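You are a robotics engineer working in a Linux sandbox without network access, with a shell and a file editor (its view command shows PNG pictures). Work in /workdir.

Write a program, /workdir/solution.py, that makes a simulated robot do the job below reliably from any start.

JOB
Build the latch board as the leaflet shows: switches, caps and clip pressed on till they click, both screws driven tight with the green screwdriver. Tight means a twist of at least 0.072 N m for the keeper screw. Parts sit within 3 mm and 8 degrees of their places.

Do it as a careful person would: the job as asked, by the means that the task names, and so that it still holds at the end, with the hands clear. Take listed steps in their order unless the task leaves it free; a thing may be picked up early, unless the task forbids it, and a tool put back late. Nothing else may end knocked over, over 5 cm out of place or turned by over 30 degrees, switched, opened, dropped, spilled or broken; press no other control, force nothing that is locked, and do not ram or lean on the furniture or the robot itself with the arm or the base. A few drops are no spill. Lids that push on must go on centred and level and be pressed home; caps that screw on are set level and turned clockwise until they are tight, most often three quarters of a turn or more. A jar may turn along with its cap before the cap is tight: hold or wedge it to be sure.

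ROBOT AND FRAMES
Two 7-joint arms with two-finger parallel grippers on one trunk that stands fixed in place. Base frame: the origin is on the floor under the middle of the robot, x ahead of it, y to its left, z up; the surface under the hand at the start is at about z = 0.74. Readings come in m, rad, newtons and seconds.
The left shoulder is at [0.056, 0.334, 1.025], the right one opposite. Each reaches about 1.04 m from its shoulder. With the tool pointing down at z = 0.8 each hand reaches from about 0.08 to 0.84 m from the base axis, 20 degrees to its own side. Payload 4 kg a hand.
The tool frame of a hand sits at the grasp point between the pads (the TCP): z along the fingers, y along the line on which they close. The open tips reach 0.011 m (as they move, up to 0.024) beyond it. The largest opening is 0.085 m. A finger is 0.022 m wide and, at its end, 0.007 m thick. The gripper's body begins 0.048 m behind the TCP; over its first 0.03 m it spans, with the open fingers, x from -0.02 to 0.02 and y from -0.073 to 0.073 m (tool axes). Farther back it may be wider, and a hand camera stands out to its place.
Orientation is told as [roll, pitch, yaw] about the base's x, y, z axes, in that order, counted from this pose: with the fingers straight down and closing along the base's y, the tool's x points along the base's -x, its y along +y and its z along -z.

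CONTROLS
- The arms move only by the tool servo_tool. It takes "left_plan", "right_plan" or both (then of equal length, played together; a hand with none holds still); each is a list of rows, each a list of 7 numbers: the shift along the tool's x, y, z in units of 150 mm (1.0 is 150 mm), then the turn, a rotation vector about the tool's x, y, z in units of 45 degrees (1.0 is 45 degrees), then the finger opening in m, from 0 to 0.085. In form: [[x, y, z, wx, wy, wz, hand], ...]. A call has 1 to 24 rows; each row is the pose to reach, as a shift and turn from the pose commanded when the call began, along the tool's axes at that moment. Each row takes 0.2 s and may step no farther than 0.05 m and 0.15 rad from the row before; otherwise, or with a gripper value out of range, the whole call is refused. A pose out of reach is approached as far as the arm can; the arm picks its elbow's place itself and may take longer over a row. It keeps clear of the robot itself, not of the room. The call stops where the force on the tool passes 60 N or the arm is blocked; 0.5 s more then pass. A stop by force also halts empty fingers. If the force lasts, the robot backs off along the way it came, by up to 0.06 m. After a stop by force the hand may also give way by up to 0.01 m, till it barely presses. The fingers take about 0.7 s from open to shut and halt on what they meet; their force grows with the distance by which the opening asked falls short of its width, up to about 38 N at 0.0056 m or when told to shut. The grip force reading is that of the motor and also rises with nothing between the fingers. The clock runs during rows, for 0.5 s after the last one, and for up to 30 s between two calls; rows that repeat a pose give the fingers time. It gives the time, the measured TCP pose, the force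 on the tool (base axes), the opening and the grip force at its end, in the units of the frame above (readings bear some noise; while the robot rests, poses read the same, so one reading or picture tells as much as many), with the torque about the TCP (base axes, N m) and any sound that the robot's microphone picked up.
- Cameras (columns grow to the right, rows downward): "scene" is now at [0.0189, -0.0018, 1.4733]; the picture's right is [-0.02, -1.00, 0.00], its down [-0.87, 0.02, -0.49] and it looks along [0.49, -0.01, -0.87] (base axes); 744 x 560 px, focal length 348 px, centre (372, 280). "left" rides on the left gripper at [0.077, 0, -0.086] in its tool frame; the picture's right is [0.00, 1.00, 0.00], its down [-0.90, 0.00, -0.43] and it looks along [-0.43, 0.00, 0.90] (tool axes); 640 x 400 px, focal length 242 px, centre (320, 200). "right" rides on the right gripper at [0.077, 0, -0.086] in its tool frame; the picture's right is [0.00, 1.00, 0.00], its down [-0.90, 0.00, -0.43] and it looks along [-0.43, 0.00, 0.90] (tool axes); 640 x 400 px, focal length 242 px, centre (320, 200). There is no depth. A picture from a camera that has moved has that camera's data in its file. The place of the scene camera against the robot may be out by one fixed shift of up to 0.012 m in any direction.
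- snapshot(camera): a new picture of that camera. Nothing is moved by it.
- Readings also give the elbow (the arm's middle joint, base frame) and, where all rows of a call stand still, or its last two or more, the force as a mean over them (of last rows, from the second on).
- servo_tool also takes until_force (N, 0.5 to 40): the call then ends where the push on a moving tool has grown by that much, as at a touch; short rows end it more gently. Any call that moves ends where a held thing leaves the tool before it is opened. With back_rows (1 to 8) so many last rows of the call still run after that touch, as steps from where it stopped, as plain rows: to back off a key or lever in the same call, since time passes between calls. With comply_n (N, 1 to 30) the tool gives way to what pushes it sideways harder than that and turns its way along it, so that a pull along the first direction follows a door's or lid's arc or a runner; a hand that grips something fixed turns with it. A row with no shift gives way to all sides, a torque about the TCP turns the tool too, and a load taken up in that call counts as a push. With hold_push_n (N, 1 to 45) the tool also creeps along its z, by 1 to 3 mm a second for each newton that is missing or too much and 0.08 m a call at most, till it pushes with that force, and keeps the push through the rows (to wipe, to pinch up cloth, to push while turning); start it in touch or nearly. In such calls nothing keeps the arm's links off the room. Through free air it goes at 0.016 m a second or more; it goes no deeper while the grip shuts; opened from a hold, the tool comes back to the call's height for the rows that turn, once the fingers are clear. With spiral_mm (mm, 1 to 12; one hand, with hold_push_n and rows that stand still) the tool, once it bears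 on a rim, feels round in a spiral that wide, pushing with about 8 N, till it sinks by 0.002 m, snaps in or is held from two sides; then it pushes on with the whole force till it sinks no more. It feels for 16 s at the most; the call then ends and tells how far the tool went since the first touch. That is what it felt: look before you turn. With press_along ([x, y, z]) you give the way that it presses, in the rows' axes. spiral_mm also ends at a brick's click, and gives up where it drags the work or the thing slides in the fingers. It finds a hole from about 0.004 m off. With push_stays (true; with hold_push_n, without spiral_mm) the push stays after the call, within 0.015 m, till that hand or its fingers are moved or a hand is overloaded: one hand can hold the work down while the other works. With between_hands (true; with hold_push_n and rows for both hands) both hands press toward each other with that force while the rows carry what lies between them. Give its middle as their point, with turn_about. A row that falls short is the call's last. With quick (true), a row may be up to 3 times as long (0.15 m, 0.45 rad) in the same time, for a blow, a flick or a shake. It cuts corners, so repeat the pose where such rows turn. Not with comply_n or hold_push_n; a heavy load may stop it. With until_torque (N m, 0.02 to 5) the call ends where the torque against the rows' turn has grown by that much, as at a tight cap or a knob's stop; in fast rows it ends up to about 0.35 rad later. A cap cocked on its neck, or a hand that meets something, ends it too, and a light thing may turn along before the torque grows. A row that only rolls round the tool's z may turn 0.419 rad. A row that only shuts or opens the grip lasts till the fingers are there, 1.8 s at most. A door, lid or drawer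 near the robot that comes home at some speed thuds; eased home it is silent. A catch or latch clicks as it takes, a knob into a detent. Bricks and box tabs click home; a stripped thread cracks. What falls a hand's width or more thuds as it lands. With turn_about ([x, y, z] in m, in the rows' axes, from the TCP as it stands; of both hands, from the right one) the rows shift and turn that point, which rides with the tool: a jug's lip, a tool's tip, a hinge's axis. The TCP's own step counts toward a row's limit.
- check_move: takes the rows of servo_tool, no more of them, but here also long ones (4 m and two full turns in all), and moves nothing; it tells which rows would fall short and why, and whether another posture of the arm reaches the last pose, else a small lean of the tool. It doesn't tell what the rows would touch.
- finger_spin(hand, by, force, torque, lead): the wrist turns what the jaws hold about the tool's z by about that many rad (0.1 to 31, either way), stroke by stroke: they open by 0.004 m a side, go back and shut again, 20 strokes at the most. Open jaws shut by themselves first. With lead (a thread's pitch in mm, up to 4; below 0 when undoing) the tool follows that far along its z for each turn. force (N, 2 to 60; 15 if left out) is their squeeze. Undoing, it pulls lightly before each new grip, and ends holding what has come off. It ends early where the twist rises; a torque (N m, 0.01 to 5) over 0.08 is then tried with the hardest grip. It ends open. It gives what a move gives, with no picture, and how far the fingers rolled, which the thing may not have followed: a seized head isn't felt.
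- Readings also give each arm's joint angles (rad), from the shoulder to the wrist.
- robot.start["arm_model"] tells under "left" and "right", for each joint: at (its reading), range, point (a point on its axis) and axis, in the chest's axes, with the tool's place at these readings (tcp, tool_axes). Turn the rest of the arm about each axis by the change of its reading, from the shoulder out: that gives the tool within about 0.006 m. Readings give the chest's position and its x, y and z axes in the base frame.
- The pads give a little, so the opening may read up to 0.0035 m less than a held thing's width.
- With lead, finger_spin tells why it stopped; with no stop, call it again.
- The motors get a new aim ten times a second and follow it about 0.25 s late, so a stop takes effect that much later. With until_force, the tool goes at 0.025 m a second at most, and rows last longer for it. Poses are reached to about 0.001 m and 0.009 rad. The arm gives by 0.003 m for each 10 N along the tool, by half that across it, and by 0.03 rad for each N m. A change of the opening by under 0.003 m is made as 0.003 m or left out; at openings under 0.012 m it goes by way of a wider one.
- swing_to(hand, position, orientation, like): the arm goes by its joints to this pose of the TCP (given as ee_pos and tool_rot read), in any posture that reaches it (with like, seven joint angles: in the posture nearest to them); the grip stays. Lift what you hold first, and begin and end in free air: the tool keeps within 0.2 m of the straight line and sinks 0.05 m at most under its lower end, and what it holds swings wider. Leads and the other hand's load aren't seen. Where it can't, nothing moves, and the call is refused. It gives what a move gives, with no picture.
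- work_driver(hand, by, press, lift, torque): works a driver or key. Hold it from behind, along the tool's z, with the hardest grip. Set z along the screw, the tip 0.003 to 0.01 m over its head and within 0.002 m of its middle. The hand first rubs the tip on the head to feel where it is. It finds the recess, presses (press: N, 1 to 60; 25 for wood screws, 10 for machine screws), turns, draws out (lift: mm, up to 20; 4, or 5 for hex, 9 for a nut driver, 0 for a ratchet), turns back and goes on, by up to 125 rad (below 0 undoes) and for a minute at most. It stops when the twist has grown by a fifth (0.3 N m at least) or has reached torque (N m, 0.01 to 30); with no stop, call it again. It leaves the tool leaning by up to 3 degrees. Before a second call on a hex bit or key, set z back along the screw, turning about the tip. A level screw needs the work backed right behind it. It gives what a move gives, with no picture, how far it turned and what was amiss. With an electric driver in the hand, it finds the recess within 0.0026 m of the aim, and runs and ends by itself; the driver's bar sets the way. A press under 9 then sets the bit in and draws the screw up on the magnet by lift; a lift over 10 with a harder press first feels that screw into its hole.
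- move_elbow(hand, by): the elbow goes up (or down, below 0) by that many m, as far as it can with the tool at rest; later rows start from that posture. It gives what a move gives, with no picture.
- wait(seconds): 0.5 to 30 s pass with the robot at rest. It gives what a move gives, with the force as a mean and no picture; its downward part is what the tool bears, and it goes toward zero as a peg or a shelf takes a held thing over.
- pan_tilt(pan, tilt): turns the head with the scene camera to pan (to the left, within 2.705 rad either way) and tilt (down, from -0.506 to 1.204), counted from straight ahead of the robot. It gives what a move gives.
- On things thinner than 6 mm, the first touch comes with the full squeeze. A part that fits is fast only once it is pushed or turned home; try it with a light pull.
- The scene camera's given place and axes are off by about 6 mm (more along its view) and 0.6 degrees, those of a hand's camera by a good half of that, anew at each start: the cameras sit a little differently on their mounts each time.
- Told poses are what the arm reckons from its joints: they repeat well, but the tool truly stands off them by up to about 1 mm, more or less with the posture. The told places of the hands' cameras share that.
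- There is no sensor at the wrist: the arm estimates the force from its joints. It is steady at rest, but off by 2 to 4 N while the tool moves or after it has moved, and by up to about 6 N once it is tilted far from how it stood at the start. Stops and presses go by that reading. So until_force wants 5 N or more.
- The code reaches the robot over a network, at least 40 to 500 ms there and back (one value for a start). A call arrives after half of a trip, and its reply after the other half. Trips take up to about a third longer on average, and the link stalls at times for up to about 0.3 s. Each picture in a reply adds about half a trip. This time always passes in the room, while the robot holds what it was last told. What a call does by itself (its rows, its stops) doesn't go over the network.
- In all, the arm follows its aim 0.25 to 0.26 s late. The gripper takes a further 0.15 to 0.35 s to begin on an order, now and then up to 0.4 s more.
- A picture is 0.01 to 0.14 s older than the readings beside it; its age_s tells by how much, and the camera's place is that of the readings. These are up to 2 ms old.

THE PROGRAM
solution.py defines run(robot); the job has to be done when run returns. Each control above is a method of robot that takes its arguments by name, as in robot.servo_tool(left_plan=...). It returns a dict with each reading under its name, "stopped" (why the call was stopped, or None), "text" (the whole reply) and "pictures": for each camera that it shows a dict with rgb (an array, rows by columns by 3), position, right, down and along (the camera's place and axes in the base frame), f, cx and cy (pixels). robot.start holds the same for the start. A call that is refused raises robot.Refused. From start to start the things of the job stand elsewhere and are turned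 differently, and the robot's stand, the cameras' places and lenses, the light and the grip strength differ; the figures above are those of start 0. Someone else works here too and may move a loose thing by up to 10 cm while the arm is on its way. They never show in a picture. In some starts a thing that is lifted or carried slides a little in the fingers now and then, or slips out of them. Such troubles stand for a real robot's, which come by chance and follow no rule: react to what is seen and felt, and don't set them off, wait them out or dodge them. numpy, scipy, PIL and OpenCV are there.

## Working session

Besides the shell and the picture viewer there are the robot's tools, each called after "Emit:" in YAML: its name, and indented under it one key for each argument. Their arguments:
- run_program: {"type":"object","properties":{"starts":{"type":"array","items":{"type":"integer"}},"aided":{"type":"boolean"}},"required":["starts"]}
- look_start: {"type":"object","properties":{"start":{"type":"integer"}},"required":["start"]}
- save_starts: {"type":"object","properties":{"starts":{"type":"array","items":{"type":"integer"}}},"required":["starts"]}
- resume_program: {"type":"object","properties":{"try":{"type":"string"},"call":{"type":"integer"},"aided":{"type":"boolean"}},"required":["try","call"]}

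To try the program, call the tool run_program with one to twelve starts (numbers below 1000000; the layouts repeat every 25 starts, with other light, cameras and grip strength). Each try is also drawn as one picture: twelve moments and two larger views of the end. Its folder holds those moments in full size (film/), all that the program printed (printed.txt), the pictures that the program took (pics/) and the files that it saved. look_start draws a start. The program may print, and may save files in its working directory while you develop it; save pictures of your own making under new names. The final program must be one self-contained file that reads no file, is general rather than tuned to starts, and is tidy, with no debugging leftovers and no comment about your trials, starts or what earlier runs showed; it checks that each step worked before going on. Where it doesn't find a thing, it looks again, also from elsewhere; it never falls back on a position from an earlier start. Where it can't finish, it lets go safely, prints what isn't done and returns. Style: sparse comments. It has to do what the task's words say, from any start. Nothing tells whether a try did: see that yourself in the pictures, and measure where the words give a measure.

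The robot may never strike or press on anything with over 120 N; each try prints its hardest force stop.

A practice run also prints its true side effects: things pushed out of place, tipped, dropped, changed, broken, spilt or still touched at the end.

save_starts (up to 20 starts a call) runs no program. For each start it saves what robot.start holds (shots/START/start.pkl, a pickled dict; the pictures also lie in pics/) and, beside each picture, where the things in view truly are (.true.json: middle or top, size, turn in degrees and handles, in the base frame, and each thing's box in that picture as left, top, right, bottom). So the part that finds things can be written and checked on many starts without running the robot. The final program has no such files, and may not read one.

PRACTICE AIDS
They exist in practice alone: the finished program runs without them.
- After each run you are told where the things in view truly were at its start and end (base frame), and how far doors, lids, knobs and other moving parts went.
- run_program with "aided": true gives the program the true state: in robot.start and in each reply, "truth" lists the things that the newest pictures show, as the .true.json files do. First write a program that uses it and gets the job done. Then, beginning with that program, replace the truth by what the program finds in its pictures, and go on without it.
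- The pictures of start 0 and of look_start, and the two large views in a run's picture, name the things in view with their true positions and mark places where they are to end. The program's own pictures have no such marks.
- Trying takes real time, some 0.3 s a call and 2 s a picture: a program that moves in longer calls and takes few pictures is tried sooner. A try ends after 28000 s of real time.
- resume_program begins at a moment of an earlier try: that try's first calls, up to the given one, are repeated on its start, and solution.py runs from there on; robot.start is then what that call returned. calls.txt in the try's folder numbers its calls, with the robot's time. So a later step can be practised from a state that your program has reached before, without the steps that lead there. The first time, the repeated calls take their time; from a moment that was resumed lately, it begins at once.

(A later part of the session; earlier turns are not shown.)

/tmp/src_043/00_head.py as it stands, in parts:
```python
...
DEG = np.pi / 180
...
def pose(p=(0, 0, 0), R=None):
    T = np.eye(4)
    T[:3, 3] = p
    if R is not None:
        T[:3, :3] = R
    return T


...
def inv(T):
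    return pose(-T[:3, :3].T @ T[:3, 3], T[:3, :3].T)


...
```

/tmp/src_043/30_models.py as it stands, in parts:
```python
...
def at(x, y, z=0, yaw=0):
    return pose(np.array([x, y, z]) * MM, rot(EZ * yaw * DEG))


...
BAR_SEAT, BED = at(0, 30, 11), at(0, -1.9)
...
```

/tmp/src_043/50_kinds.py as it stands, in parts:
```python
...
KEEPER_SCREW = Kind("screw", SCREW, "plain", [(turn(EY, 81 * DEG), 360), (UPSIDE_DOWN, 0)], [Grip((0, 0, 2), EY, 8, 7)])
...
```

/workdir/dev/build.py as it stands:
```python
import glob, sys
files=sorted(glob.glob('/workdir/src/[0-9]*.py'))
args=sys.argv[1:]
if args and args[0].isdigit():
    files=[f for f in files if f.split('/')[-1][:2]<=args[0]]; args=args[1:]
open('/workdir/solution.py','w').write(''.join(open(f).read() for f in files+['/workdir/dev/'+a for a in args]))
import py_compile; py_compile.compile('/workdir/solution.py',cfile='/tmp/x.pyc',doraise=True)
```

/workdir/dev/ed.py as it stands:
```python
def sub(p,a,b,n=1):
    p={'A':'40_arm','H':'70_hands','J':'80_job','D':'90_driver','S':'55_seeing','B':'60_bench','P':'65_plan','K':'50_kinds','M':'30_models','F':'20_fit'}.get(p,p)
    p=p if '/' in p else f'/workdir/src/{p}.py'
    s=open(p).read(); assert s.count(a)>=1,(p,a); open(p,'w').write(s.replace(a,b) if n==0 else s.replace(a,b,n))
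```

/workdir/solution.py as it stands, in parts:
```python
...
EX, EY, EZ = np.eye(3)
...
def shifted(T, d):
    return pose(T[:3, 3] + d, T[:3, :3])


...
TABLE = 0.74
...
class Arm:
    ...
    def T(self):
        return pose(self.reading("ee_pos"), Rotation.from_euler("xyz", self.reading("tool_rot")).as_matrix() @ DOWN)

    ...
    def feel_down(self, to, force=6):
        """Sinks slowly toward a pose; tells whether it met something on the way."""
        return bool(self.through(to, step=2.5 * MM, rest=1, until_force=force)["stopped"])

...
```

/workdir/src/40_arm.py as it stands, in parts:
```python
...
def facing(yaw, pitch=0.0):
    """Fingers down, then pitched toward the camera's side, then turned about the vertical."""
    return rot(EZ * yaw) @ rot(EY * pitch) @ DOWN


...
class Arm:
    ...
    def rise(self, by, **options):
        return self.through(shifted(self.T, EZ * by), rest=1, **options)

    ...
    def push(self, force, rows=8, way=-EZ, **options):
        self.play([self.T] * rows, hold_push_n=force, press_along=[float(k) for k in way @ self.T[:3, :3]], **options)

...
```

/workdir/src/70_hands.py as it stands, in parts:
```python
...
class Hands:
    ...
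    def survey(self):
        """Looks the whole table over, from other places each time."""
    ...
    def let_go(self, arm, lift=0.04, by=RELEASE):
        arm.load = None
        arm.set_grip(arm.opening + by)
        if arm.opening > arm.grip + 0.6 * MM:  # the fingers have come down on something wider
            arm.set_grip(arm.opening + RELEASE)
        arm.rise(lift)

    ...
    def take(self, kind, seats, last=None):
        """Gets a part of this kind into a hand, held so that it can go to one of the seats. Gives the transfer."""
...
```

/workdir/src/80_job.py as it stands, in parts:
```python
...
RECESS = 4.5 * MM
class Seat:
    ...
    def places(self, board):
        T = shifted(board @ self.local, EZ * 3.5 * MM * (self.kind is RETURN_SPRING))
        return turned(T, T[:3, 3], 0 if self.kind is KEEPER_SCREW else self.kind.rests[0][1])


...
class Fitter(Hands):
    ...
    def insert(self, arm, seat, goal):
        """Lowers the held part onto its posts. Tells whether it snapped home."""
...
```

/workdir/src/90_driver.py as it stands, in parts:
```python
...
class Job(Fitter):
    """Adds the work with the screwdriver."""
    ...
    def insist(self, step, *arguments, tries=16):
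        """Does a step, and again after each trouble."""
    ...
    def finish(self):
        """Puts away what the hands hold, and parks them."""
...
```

```bash
cd /workdir && grep -H "heard: [^s]" runs/04[13]*/log.txt | sed 's/runs.//; s/.log.txt//' | cut -c1-170 | grep -v thud | head -30; echo; grep -h "spiral_mm" runs/043*/log.txt | sed 's/.*F \[/[/' | cut -c1-200 | awk '{print}' | head -40
```

```text
043_start100: 266    459   . l 3  [643.5  -2.5 774.5] F [ 0.7  0.7 -1.8] Mz-0.06 w20.4 heard: pop
043_start108: 318    655     . l 3  [470.   -0.5 780.9] F [-2.   0.2 12. ] Mz0.13 w14.0 heard: pop

[-1.8  0.3  0. ] Mz-0.04 w14.0 the left tool went since the first touch: [0.0023, 0.0046, -0.0051] | stopped in row 3 (left hand): it sank and bears again, or is held from two sides
[-1.5  1.3  0.3] Mz-0.02 w14.0 the left tool went since the first touch: [-0.0004, 0.0, -0.004] | stopped in row 3 (left hand): it sank and bears again, or is held from two sides
[ 0.4  1.4 -2.2] Mz-0.15 w8.8 the left tool went since the first touch: [0.0003, -0.0009, -0.0036] | stopped in row 3 (left hand): it sank and bears again, or is held from two sides
[-8.8 -4.2  2. ] Mz-0.48 w8.8 the right tool went since the first touch: [-0.0006, 0.0008, -0.0006]
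[-2.5  1.4  0.2] Mz0.01 w40.7 the right tool went since the first touch: [0.0003, 0.0007, 0.0] | stopped in row 3 (right hand): it sank and bears again, or is held from two sides
[-1.   2.  -0.5] Mz-0.03 w13.6 the right tool went since the first touch: [-0.0009, -0.0021, 0.0001] | stopped in row 3 (right hand): it sank and bears again, or is held from two sides
[-0.4  1.1  1.8] Mz0.10 w14.0 the right tool went since the first touch: [-0.0016, -0.0005, -0.001] | heard: snap | stopped in row 3 (right hand): it sank and bears again, or is held from two sides
[-4.2  0.7 -0.3] Mz0.04 w8.7 the right tool went since the first touch: [0.0017, -0.0002, -0.0032] | stopped in row 3 (right hand): it sank and bears again, or is held from two sides
[2.4 3.1 2.7] Mz0.36 w8.7 the right tool went since the first touch: [0.0008, 0.0015, -0.0035] | stopped in row 3 (right hand): it sank and bears again, or is held from two sides
[ 1.4 -2.7  3.6] Mz0.14 w40.8 the left tool went since the first touch: [-0.0001, 0.0009, 0.0001]
[ 1.  -0.7  0. ] Mz0.04 w14.0 the left tool went since the first touch: [0.0013, -0.0019, -0.0058] | stopped in row 3 (left hand): it sank and bears again, or is held from two sides
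[-0.3 -1.9  6.3] Mz-0.08 w14.0 the left tool went since the first touch: [-0.0086, 0.0009, -0.0006]
[2.5 5.  6.1] Mz0.07 w14.0 the left tool went since the first touch: [0.001, -0.0003, -0.0004]
[-1.8 -0.3 -0.8] Mz-0.09 w14.0 the left tool went since the first touch: [-0.0039, 0.0, -0.006] | heard: snap | stopped in row 3 (left hand): it sank and bears again, or is held from two sides
[0.3 1.7 0.5] Mz0.02 w14.0 the left tool went since the first touch: [-0.0019, 0.0003, 0.0002] | stopped in row 3 (left hand): it sank and bears again, or is held from two sides
[ 2.2 -1.   5. ] Mz-0.22 w8.8 the left tool went since the first touch: [-0.0003, -0.0001, -0.0003]
[-1.   0.1 -1.2] Mz-0.06 w8.8 the right tool went since the first touch: [0.0004, 0.0007, -0.0001] | stopped in row 3 (right hand): it sank and bears again, or is held from two sides
[ 4.1 -1.5  6.4] Mz0.04 w40.9 the left tool went since the first touch: [-0.0009, 0.0001, -0.0004]
[-1.3 -0.3  2.1] Mz0.05 w13.9 the right tool went since the first touch: [0.0009, 0.0002, -0.0036] | stopped in row 3 (right hand): it sank and bears again, or is held from two sides
[-0.1 -1.8  0.5] Mz0.05 w8.7 the left tool went since the first touch: [-0.0009, 0.0012, -0.0001] | stopped in row 3 (left hand): it sank and bears again, or is held from two sides
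[ 0.5 -0.4  4.2] Mz-0.33 w8.7 the right tool went since the first touch: [0.0006, 0.0001, -0.0034] | stopped in row 3 (right hand): it sank and bears again, or is held from two sides
[0.3 0.9 8.3] Mz-0.14 w40.8 the left tool went since the first touch: [0.0004, 0.0008, -0.0005]
[1.4 2.5 2.3] Mz0.06 w14.0 the right tool went since the first touch: [-0.0008, -0.0011, -0.0049] | heard: snap | stopped in row 3 (right hand): it sank and bears again, or is held from two sides
[3.6 4.8 6.2] Mz-0.47 w8.8 the left tool went since the first touch: [0.0016, 0.0003, -0.0005]
[-3.9 -6.2  1.9] Mz0.40 w8.8 the right tool went since the first touch: [-0.0012, 0.0009, -0.0004]
[ 0.6 -1.3  3. ] Mz0.04 w14.1 the right tool went since the first touch: [0.0014, -0.0025, -0.0006] | stopped in row 3 (right hand): it sank and bears again, or is held from two sides
[1.9 1.7 2.7] Mz-0.11 w8.8 the left tool went since the first touch: [-0.0012, 0.0007, -0.0001] | stopped in row 3 (left hand): it sank and bears again, or is held from two sides
[-0.8 -1.1  3. ] Mz0.13 w8.8 the right tool went since the first touch: [-0.0006, -0.0009, -0.0001] | stopped in row 3 (right hand): it sank and bears again, or is held from two sides
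[-0.8  1.  -0.3] Mz-0.06 w40.7 the left tool went since the first touch: [-0.0006, 0.0004, -0.0153] | stopped in row 3 (left hand): it sank and bears again, or is held from two sides
[-0.1  1.3  1.6] Mz-0.21 w13.6 the right tool went since the first touch: [-0.0005, -0.0002, -0.0059] | heard: snap | stopped in row 3 (right hand): it sank and bears again, or is held from two sides
[ 1.2  0.9 -0.1] Mz-0.08 w14.0 the right tool went since the first touch: [-0.002, -0.0015, 0.0002] | stopped in row 3 (right hand): it sank and bears again, or is held from two sides
[-2.5 -2.8  1. ] Mz0.41 w8.7 the left tool went since the first touch: [-0.0005, 0.0002, -0.0003] | stopped in row 3 (left hand): it sank and bears again, or is held from two sides
[ 1.6 -3.4  0.8] Mz0.27 w8.7 the right tool went since the first touch: [-0.0016, 0.0001, -0.0033] | stopped in row 3 (right hand): it sank and bears again, or is held from two sides
[-3.  -0.9 10.3] Mz0.06 w13.6 the left tool went since the first touch: [0.0014, 0.0036, -0.0007]
[ 1.  -0.9  1.1] Mz-0.17 w16.8 the right tool went since the first touch: [0.0, -0.0001, -0.0057] | stopped in row 3 (right hand): it sank and bears again, or is held from two sides
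[-3.   4.8  9.1] Mz0.34 w40.8 the left tool went since the first touch: [0.0001, -0.0007, 0.0]
[0.2 0.4 1.6] Mz0.12 w13.7 the left tool went since the first touch: [-0.0019, 0.0014, 0.0003] | stopped in row 3 (left hand): it sank and bears again, or is held from two sides
[ 1.2 -1.   0.5] Mz-0.10 w14.0 the right tool went since the first touch: [0.0015, -0.0021, -0.0048] | stopped in row 3 (right hand): it sank and bears again, or is held from two sides
[0.3 0.5 2.4] Mz-0.01 w8.8 the left tool went since the first touch: [-0.0017, -0.0011, -0.0061] | stopped in row 3 (left hand): it sank and bears again, or is held from two sides
[-1.2  0.8  6.8] Mz0.33 w8.8 the left tool went since the first touch: [0.0022, 0.0009, -0.0015]
```

```bash
cd /workdir && cat > /tmp/e2.py <<'E'
import sys; sys.path.insert(0,'dev')
from ed import sub
sub('A','''
    def wriggle(self, force):
        """Feels round for a way down, and eases off."""
        self.push(force, 3, spiral_mm=3)
        if force > 5:
            self.push(3, 4)
''','')
sub('J','arm.wriggle(5 if kind is KEEPER_SCREW else 10)','arm.push(5 if kind is KEEPER_SCREW else 10, 3, spiral_mm=3)')
sub('J','seat.arm.wriggle(8)','seat.arm.push(8, 3, spiral_mm=3)')
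sub('A','''        self.snaps += "heard: snap" in reply["text"]
''','''        heard = reply["text"].partition("heard:")[2].partition("\\n")[0]
        self.snaps += ("snap" in heard) - ("pop" in heard)
''')
sub('A','''the count of the snaps that it has heard."""''','''the count of the snaps that it has heard, less the pops."""''')
sub('J','''        """Lowers the held part onto its posts. Tells whether it snapped home."""''','''        """Lowers the held part onto its posts."""''')
sub('J','''            if self.link.snaps > snaps:
                return True
            if arm.T''','''            if self.link.snaps > snaps:
                return
            if arm.T''')
sub('J','''                return self.link.snaps > snaps
            arm.rise(seat.entry''','''                return
            arm.rise(seat.entry''')
sub('J','''            transfer = self.take(kind, seat.places(self.bench.board))
            seat.snapped, seat.sunk = self.insert(transfer.arm, seat, transfer.goal), RECESS
            seat.arm, seat.hand = transfer.arm, inv(self.bench.board) @ transfer.arm.T
            self.let_go(transfer.arm, 0.035)
''','''            transfer, snaps = self.take(kind, seat.places(self.bench.board)), self.link.snaps
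            self.insert(transfer.arm, seat, transfer.goal)
            seat.arm, seat.hand, seat.sunk = transfer.arm, inv(self.bench.board) @ transfer.arm.T, RECESS
            self.let_go(transfer.arm, 0.035)
            seat.snapped = self.link.snaps > snaps
''')
E
python /tmp/e2.py; cat > dev/r9.py <<'E'


def _run(robot):
    job = Job(robot)
    for arm in job.arms: arm.rise(0.03)
    job.bench.seated = [(s.kind.shape, s.local) for s in job.seats[:8]]
    def find_board(views, bulky):
        b = job.bench; b.board = at(642.1, -30, 750, -90); b.fixture = at(643.3, -30, 750, -90) @ inv(BED)
    job.bench.find_board = find_board
    job.survey()
    s = job.seats[7]
    s.arm, s.hand, s.snapped = job.arms[1], inv(at(641, -29, 751, -90)) @ pose([0.641, -0.053, 0.7851], facing(-90 * DEG)), True
    job.unsettled = True
    job.insist(job.steady, tries=3)
    for s in job.seats[8:11]:
        job.insist(job.install, s, tries=4)
    job.finish()
E
python dev/build.py trace.py r9.py
```

```text
(no output)
```

Emit:
resume_program:
  try: "043_start108"
  call: 212

```text
start 108: the program ran to its end; ended at 727 s after 172 calls; force stops 0; side effects: none; picture: runs/046_start108/film.png
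truly, at the start (base frame, m): cam lever middle [0.683, 0.257, 0.744], turned -175.0 degrees; cam lever middle [0.82, 0.241, 0.744], turned 89.0 degrees; latch slide middle [0.42, -0.079, 0.744], turned -15.0 degrees; return spring middle [0.745, -0.167, 0.745], turned 142.0 degrees; keeper bar middle [0.754, 0.063, 0.744], turned 106.0 degrees; black microswitch middle [0.431, 0.042, 0.745], turned -1.0 degrees; red microswitch middle [0.631, 0.166, 0.745], turned -81.0 degrees; grey microswitch middle [0.699, 0.208, 0.745], turned -125.0 degrees; push cap middle [0.545, 0.212, 0.745], turned 29.0 degrees; push cap middle [0.77, -0.118, 0.745], turned 114.0 degrees; push cap middle [0.467, 0.172, 0.745], turned 35.0 degrees; push cap middle [0.672, -0.248, 0.745], turned -25.0 degrees; wire clip middle [0.728, -0.231, 0.747], turned 134.0 degrees; keeper screw middle [0.556, -0.142, 0.743], turned 19.0 degrees; keeper screw middle [0.754, -0.32, 0.743], turned -75.0 degrees; green screwdriver middle [0.497, -0.269, 0.755], turned 102.0 degrees
truly, at the end (base frame, m): cam lever middle [0.647, 0.019, 0.754], turned -89.0 degrees; cam lever middle [0.647, -0.041, 0.754], turned -89.0 degrees; latch slide middle [0.604, -0.029, 0.754], turned -90.0 degrees; keeper bar middle [0.754, 0.063, 0.744], turned 106.0 degrees; black microswitch middle [0.671, 0.025, 0.755], turned -90.0 degrees; red microswitch middle [0.671, -0.033, 0.755], turned -90.0 degrees; grey microswitch middle [0.671, -0.091, 0.755], turned -91.0 degrees; push cap middle [0.613, 0.015, 0.765], turned 10.0 degrees; push cap middle [0.643, 0.007, 0.765], turned 68.0 degrees; wire clip middle [0.643, -0.101, 0.759], turned -90.0 degrees; keeper screw middle [0.754, -0.32, 0.743], turned -75.0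 degrees; start keycap middle [0.545, 0.442, 0.746], turned -94.0 degrees; seven keycap middle [0.545, 0.5, 0.746], turned -101.0 degrees; two keycap middle [0.545, 0.384, 0.746], turned -87.0 degrees; green screwdriver middle [0.497, -0.269, 0.755], turned 102.0 degrees; nine keycap middle [0.603, 0.442, 0.746], turned -96.0 degrees
trouble: the clip slipped out
```

```bash
cd /workdir; cut -c1-200 runs/046*/log.txt | head -120
```

```text
   3    393  survey 
  46    455  settle_board 
  46    455   inspect  [645.2 -30.  750. ] 0.2
  48    468    . r 0 {'hand': 'right', 'by': 0.038318336105176536} [ 364.3 -302.6  929.6] F [0.2 1.4 1.3] Mz0.17 w85.2 
  51    474   = inspect pic51
  51    474   inspect  [645.2 -30.  750. ] 0.2 (pic51)
  54    482   = inspect pic54
  54    482   = riding ([635.5 -26.4 752.1][  0.8   1.3 -85.8] [642.8 -29.  750. ][ -0.    0.  -89.7])
  54    482   drag  R [637.4 -51.1 785.6][-121.8 -131.    -1.2] [642.9 -53.  784.1][-127.  -127.6    0. ]
  56    492    . r 12 {'until_force': 6} [637.2 -50.5 785.5] F [-0.2  0.1  1.2] Mz0.14 w23.6 
  58    497    . r 11 {'until_force': 10} [642.6 -52.6 786.5] F [-2.1  2.5  4.3] Mz0.17 w14.0 
  59    508   . r 3 {'hold_push_n': 8, 'spiral_mm': 3} [641.4 -53.  783.1] F [-1.   2.4  2.1] Mz0.19 w14.0 the right tool went since the first touch: [-0.0012, -0.0004, -0.0035] | stopped in row 3 (ri
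  61    511   inspect  [645.2 -30.  750. ] 0.2
  63    514   = inspect pic63
  63    514   inspect  [645.2 -30.  750. ] 0.2 (pic63)
  66    523   = inspect pic66
  66    523   = riding None
  66    523   = measure_board (pic63 pic66) found 0.535 d[-1.  -0.9 -0.6] r[-0.  -0.   0.1]
  66    523  install  <cap -45,-30>
  66    523   take  cap ..
  66    523    = find (<cap r0 [544.5 211.5] yaw-70 s0.88> <cap r0 [467.  171.1] yaw85 s0.91>)
  66    523    = plan <T L w14/26 lean0 roll0 st0.0 ->-1 g[ 0.   0.  20.3]>
  68    528    = approach <cap r0 [544.4 212.2] yaw103 s0.86>
  68    528    pick  <cap r0 [544.4 212.2] yaw103 s0.86> <T L w14/26 lean0 roll0 st0.0 ->-1 g[ 0.   0.  20.3]>
  70    532     . l 5 {'until_force': 6} [544.3 212.4 763.7] F [-0.6 -0.2  1.7] Mz0.10 w26.4 stopped in row 5 (left hand): FORCE
  72    535   = take <T L w14/26 lean0 roll0 st0.0 ->-1 g[ 0.   0.  20.3]>
  72    535   insert  L <cap -45,-30> [611.4  14.9 758.4][ -0.   -0.  -89.6]
  74    537    = measure_hold pic74 ok True d[-0.2 -0.  -0. ] r[ 0. -0.  0.]
  74    537    = measure_board (pic74) found 0.679 d[ 0.8 -0.1  0.3] r[-0.  -0.  -0.4]
  76    540    . l 6 {'until_force': 6} [612.4  14.9 785.1] F [-1.8 -0.7  6.3] Mz0.32 w13.6 
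  77    542    . l 8 {'hold_push_n': 30} [611.7  15.4 783. ] F [-2.  -0.4 31.4] Mz0.13 w13.6 heard: snap
  78    544    . l 6 {'hold_push_n': 3} [612.2  15.1 783.2] F [-1.6 -0.6  4.4] Mz0.13 w13.6 
  81    547    = measure_board (pic81) found 0.663 d[ 1.2 -0.2  0. ] r[-0. -0. -0.]
  81    547   = verify pic81 [0.1 0.6 0.1] r[ 0.5 -0.  -0. ]
  81    547  install  <cap 35,-30>
  81    547   take  cap ..
  81    547    = find (<cap r0 [466.9 171.9] yaw174 s0.93>)
  81    547    = plan <T R w14/26 lean0 roll0 st0.0 ->-1 g[ 0.   0.  20.3]>
  84    558    = approach <cap r0 [465.9 172. ] yaw176 s0.85>
  84    558    pick  <cap r0 [465.9 172. ] yaw176 s0.85> <T R w14/26 lean0 roll0 st0.0 ->-1 g[ 0.   0.  20.3]>
  86    562     . r 6 {'until_force': 6} [465.8 172.7 762.9] F [-1.  -0.2  5.7] Mz0.17 w25.6 
  88    564   = take <T R w14/26 lean0 roll0 st0.0 ->-1 g[ 0.   0.  20.3]>
  88    564   insert  R <cap 35,-30> [613.4 -65.5 758.8][ -0.  -0. -90.]
  90    568    = measure_hold pic90 ok True d[ 0.1 -0.  -0.1] r[ 0.  -0.1 -0. ]
  90    568    = measure_board (pic90) found 0.601 d[-0.6  1.4 -0. ] r[-0.   0.   0.2]
  92    571    . r 5 {'until_force': 6} [613.3 -64.2 788.9] F [-0.3  0.2 -0.7] Mz0.13 w14.0 stopped in row 4 (right hand): FORCE
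  93    579    . r 3 {'hold_push_n': 10, 'spiral_mm': 3} [610.8 -64.8 784.4] F [0.2 1.4 1.5] Mz0.17 w14.0 the right tool went since the first touch: [-0.0023, -0.0005, 0.0002] | stopped in row 3 (righ
  94    581    . r 8 {'hold_push_n': 30} [610.5 -64.8 782.7] F [-2.3 -1.  32.6] Mz0.24 w14.0 heard: snap
  95    583    . r 6 {'hold_push_n': 3} [610.9 -64.6 782.9] F [ 1.7 -0.7  3.6] Mz0.20 w14.0 
  98    585    = measure_board (pic98) found 0.68 d[-1.2 -0.5 -0.1] r[-0.   0.   0.1]
  98    585   = verify pic98 [ 0.3 -0.2  0.2] r[ 0.1  0.  -0. ]
  98    585  install  <clip 72,0>
  98    585   take  clip ..
  98    585    = find (<clip r1 [ 728.6 -229.6] yaw134 s0.83>)
  98    585    = plan <T R w14/26 lean30 roll0 st0.0 ->0 g[-1.5  0.  24.5]>
 100    590    = approach <clip r1 [ 726.8 -228.5] yaw134 s0.78>
 100    590    pick  <clip r1 [ 726.8 -228.5] yaw134 s0.78> <T R w14/26 lean30 roll0 st0.0 ->0 g[-1.5  0.  24.5]>
 102    593     . r 5 {'until_force': 6} [ 717.5 -218.3  765.2] F [-2.6 -0.3  4.4] Mz0.30 w26.0 
 105    596    = measure_hold pic105 ok True d[0.6 0.3 0.1] r[ 0.  -0.1  0.1]
 105    596    lay_down  R [471.   0. 740.][  0.   0. 135.] 0
 107    602     . r 6 {'until_force': 6} [484.4 -13.8 763.6] F [ 1.2 -0.3  3.6] Mz0.22 w14.0 stopped in row 6 (right hand): FORCE
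 110    606    = find (<clip r0 [471.   0.] yaw135 s0.78>)
 110    606    = plan <T R w14/26 lean0 roll0 st0.0 ->-1 g[ 0.   0.  16.3]>
 112    610    = approach <clip r0 [470.6   0.2] yaw-46 s0.83>
 112    610    pick  <clip r0 [470.6   0.2] yaw-46 s0.83> <T R w14/26 lean0 roll0 st0.0 ->-1 g[ 0.   0.  16.3]>
 114    614     . r 5 {'until_force': 6} [471.1   0.1 763.4] F [-0.5  0.6  3.4] Mz0.25 w26.4 stopped in row 5 (right hand): FORCE
 116    617   = take <T R w14/26 lean0 roll0 st0.0 ->-1 g[ 0.   0.  16.3]>
 116    617   insert  R <clip 72,0> [ 641.8 -101.4  749.6][ 0.  -0.  90.3]
 116    617   !! insert Dropped the clip slipped out
 116    617  !! install Dropped the clip slipped out
 116    617  recover  the clip slipped out
 116    617   retrieve  clip [599.5 -76.1 740. ]
 116    617    search  clip [599.5 -76.1 740. ] (0.26 0.2)
 116    617     inspect  [599.5 -76.1 740. ] 0.26 ()
 118    622     = inspect pic118
 118    622    = search True
 118    622   = retrieve True
 118    622  install  <clip 72,0>
 118    622   take  clip ..
 118    622    = find (<clip r2 [571.5 -48.6] yaw-27 s0.77>)
 118    622    = plan <T L w14/19 lean16 roll6 st0.0 ->2 g[ 0.5  0.  20.9]>
 122    631    = approach <clip r2 [572.3 -49.6] yaw-27 s0.79>
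 122    631    pick  <clip r2 [572.3 -49.6] yaw-27 s0.79> <T L w14/19 lean16 roll6 st0.0 ->2 g[ 0.5  0.  20.9]>
 124    635     . l 6 {'until_force': 6} [567.8 -53.2 769.1] F [ 1.4 -1.8  1.8] Mz0.17 w19.6 stopped in row 6 (left hand): FORCE
 127    638    = measure_hold pic127 ok True d[-0.4  0.1  0.1] r[-0.  -0.1  0.3]
 127    638    lay_down  L [471.  -9. 747.][-90.   0.   0.] 2
 129    642     . l 6 {'until_force': 6} [471.2  -6.4 769.1] F [ 0.6 -1.5  0.7] Mz0.10 w14.4 stopped in row 6 (left hand): FORCE
 132    646    = find (<clip r2 [471.   0.] yaw0 s0.79>)
 132    646    = plan <T R w14/26 lean30 roll0 st0.0 ->0 g[-1.5  0.  24.5]>
 135    655    = approach None
 135    655    = find (<clip r2 [470.5   0.2] yaw179 s0.86>)
 135    655    = plan <T L w14/26 lean30 roll0 st0.0 ->0 g[-1.5  0.  24.5]>
 138    664     lose  <clip r2 [470.5   0.2] yaw179 s0.86>
 138    664      search  clip [470.5   0.2 747. ] (0.26 0.2 0.26)
 138    664       inspect  [470.5   0.2 747. ] 0.26 ()
 141    674       = inspect pic141
 141    674      = search True
 141    674    = approach None
 141    674    = find (<clip r2 [469.9  -0.2] yaw-179 s0.71>)
 141    674    = plan <T R w14/26 lean50 roll0 st0.6 ->0 g[-2.5  0.  25.1]>
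 143    678    = approach None
 143    678    = find (<clip r2 [470.7   0.5] yaw1 s0.88>)
 143    678    = plan <T R w14/26 lean30 roll0 st0.0 ->0 g[-1.5  0.  24.5]>
 145    682    = approach <clip r2 [470.4   0.4] yaw1 s0.83>
 145    682    pick  <clip r2 [470.4   0.4] yaw1 s0.83> <T R w14/26 lean30 roll0 st0.0 ->0 g[-1.5  0.  24.5]>
 147    686     . r 5 {'until_force': 6} [470.7  14.4 765.8] F [-1.8 -0.7  7.5] Mz0.21 w26.0 
 150    689    = measure_hold pic150 ok True d[ 0.  -0.   0.1] r[-0.   0.1  0.1]
 150    689    lay_down  R [471.   0. 740.][ 0.  0. 45.] 0
 152    695     . r 6 {'until_force': 6} [484.8 -13.6 764.5] F [-0.1  0.   2.4] Mz0.18 w14.0 stopped in row 6 (right hand): FORCE
 155    699    = find (<clip r0 [471.   0.] yaw45 s0.83>)
 155    699    = plan <T R w14/26 lean0 roll0 st0.0 ->-1 g[ 0.   0.  16.3]>
 157    702    = approach <clip r0 [470.6   0.3] yaw45 s0.83>
 157    702    pick  <clip r0 [470.6   0.3] yaw45 s0.83> <T R w14/26 lean0 roll0 st0.0 ->-1 g[ 0.   0.  16.3]>
 159    706     . r 6 {'until_force': 6} [471.    1.  763.7] F [0.1 0.3 2.5] Mz0.21 w26.4 stopped in row 6 (right hand): FORCE
 161    708   = take <T R w14/26 lean0 roll0 st0.0 ->-1 g[ 0.   0.  16.3]>
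 161    708   insert  R <clip 72,0> [ 641.8 -101.4  749.6][ -0.   -0.  -89.7]
 163    713    = measure_hold pic163 ok True d[-0.   0.   0.1] r[-0.   0.7  0. ]
 163    713    = measure_board (pic163) found 0.689 d[-0.5  0.4 -0.4] r[ 0. -0. -0.]
 165    716    . r 5 {'until_force': 6} [ 642.3 -100.9  779.1] F [-1.2 -0.4  1.8] Mz0.22 w14.0 stopped in row 5 (right hand): FORCE
 166    719    . r 3 {'hold_push_n': 10, 'spiral_mm': 3} [ 642.3 -100.5  774.3] F [-0.1 -0.8  1.6] Mz0.24 w14.0 the right tool went since the first touch: [-0.0005, 0.0004, -0.0048] | heard: snap | st
```

```bash
cd /workdir && cat > /tmp/e3.py <<'E'
import sys; sys.path.insert(0,'dev')
from ed import sub
sub('D','''        for arm in self.arms:
            with contextlib.suppress(Trouble):
                self.insist(self.park, arm, tries=3)
''','''        for arm in self.arms:
            with contextlib.suppress(Trouble):
                if arm.load:
                    arm.feel_down(shifted(arm.T, EZ * (TABLE - arm.T[2, 3])))
                    self.let_go(arm, by=0.02)
        for arm in self.arms:
            with contextlib.suppress(Trouble):
                self.insist(self.park, arm, tries=3)
''')
E
python /tmp/e3.py; python dev/build.py trace.py; python -m pyflakes solution.py 2>/dev/null | head
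```

```text
(no output)
```

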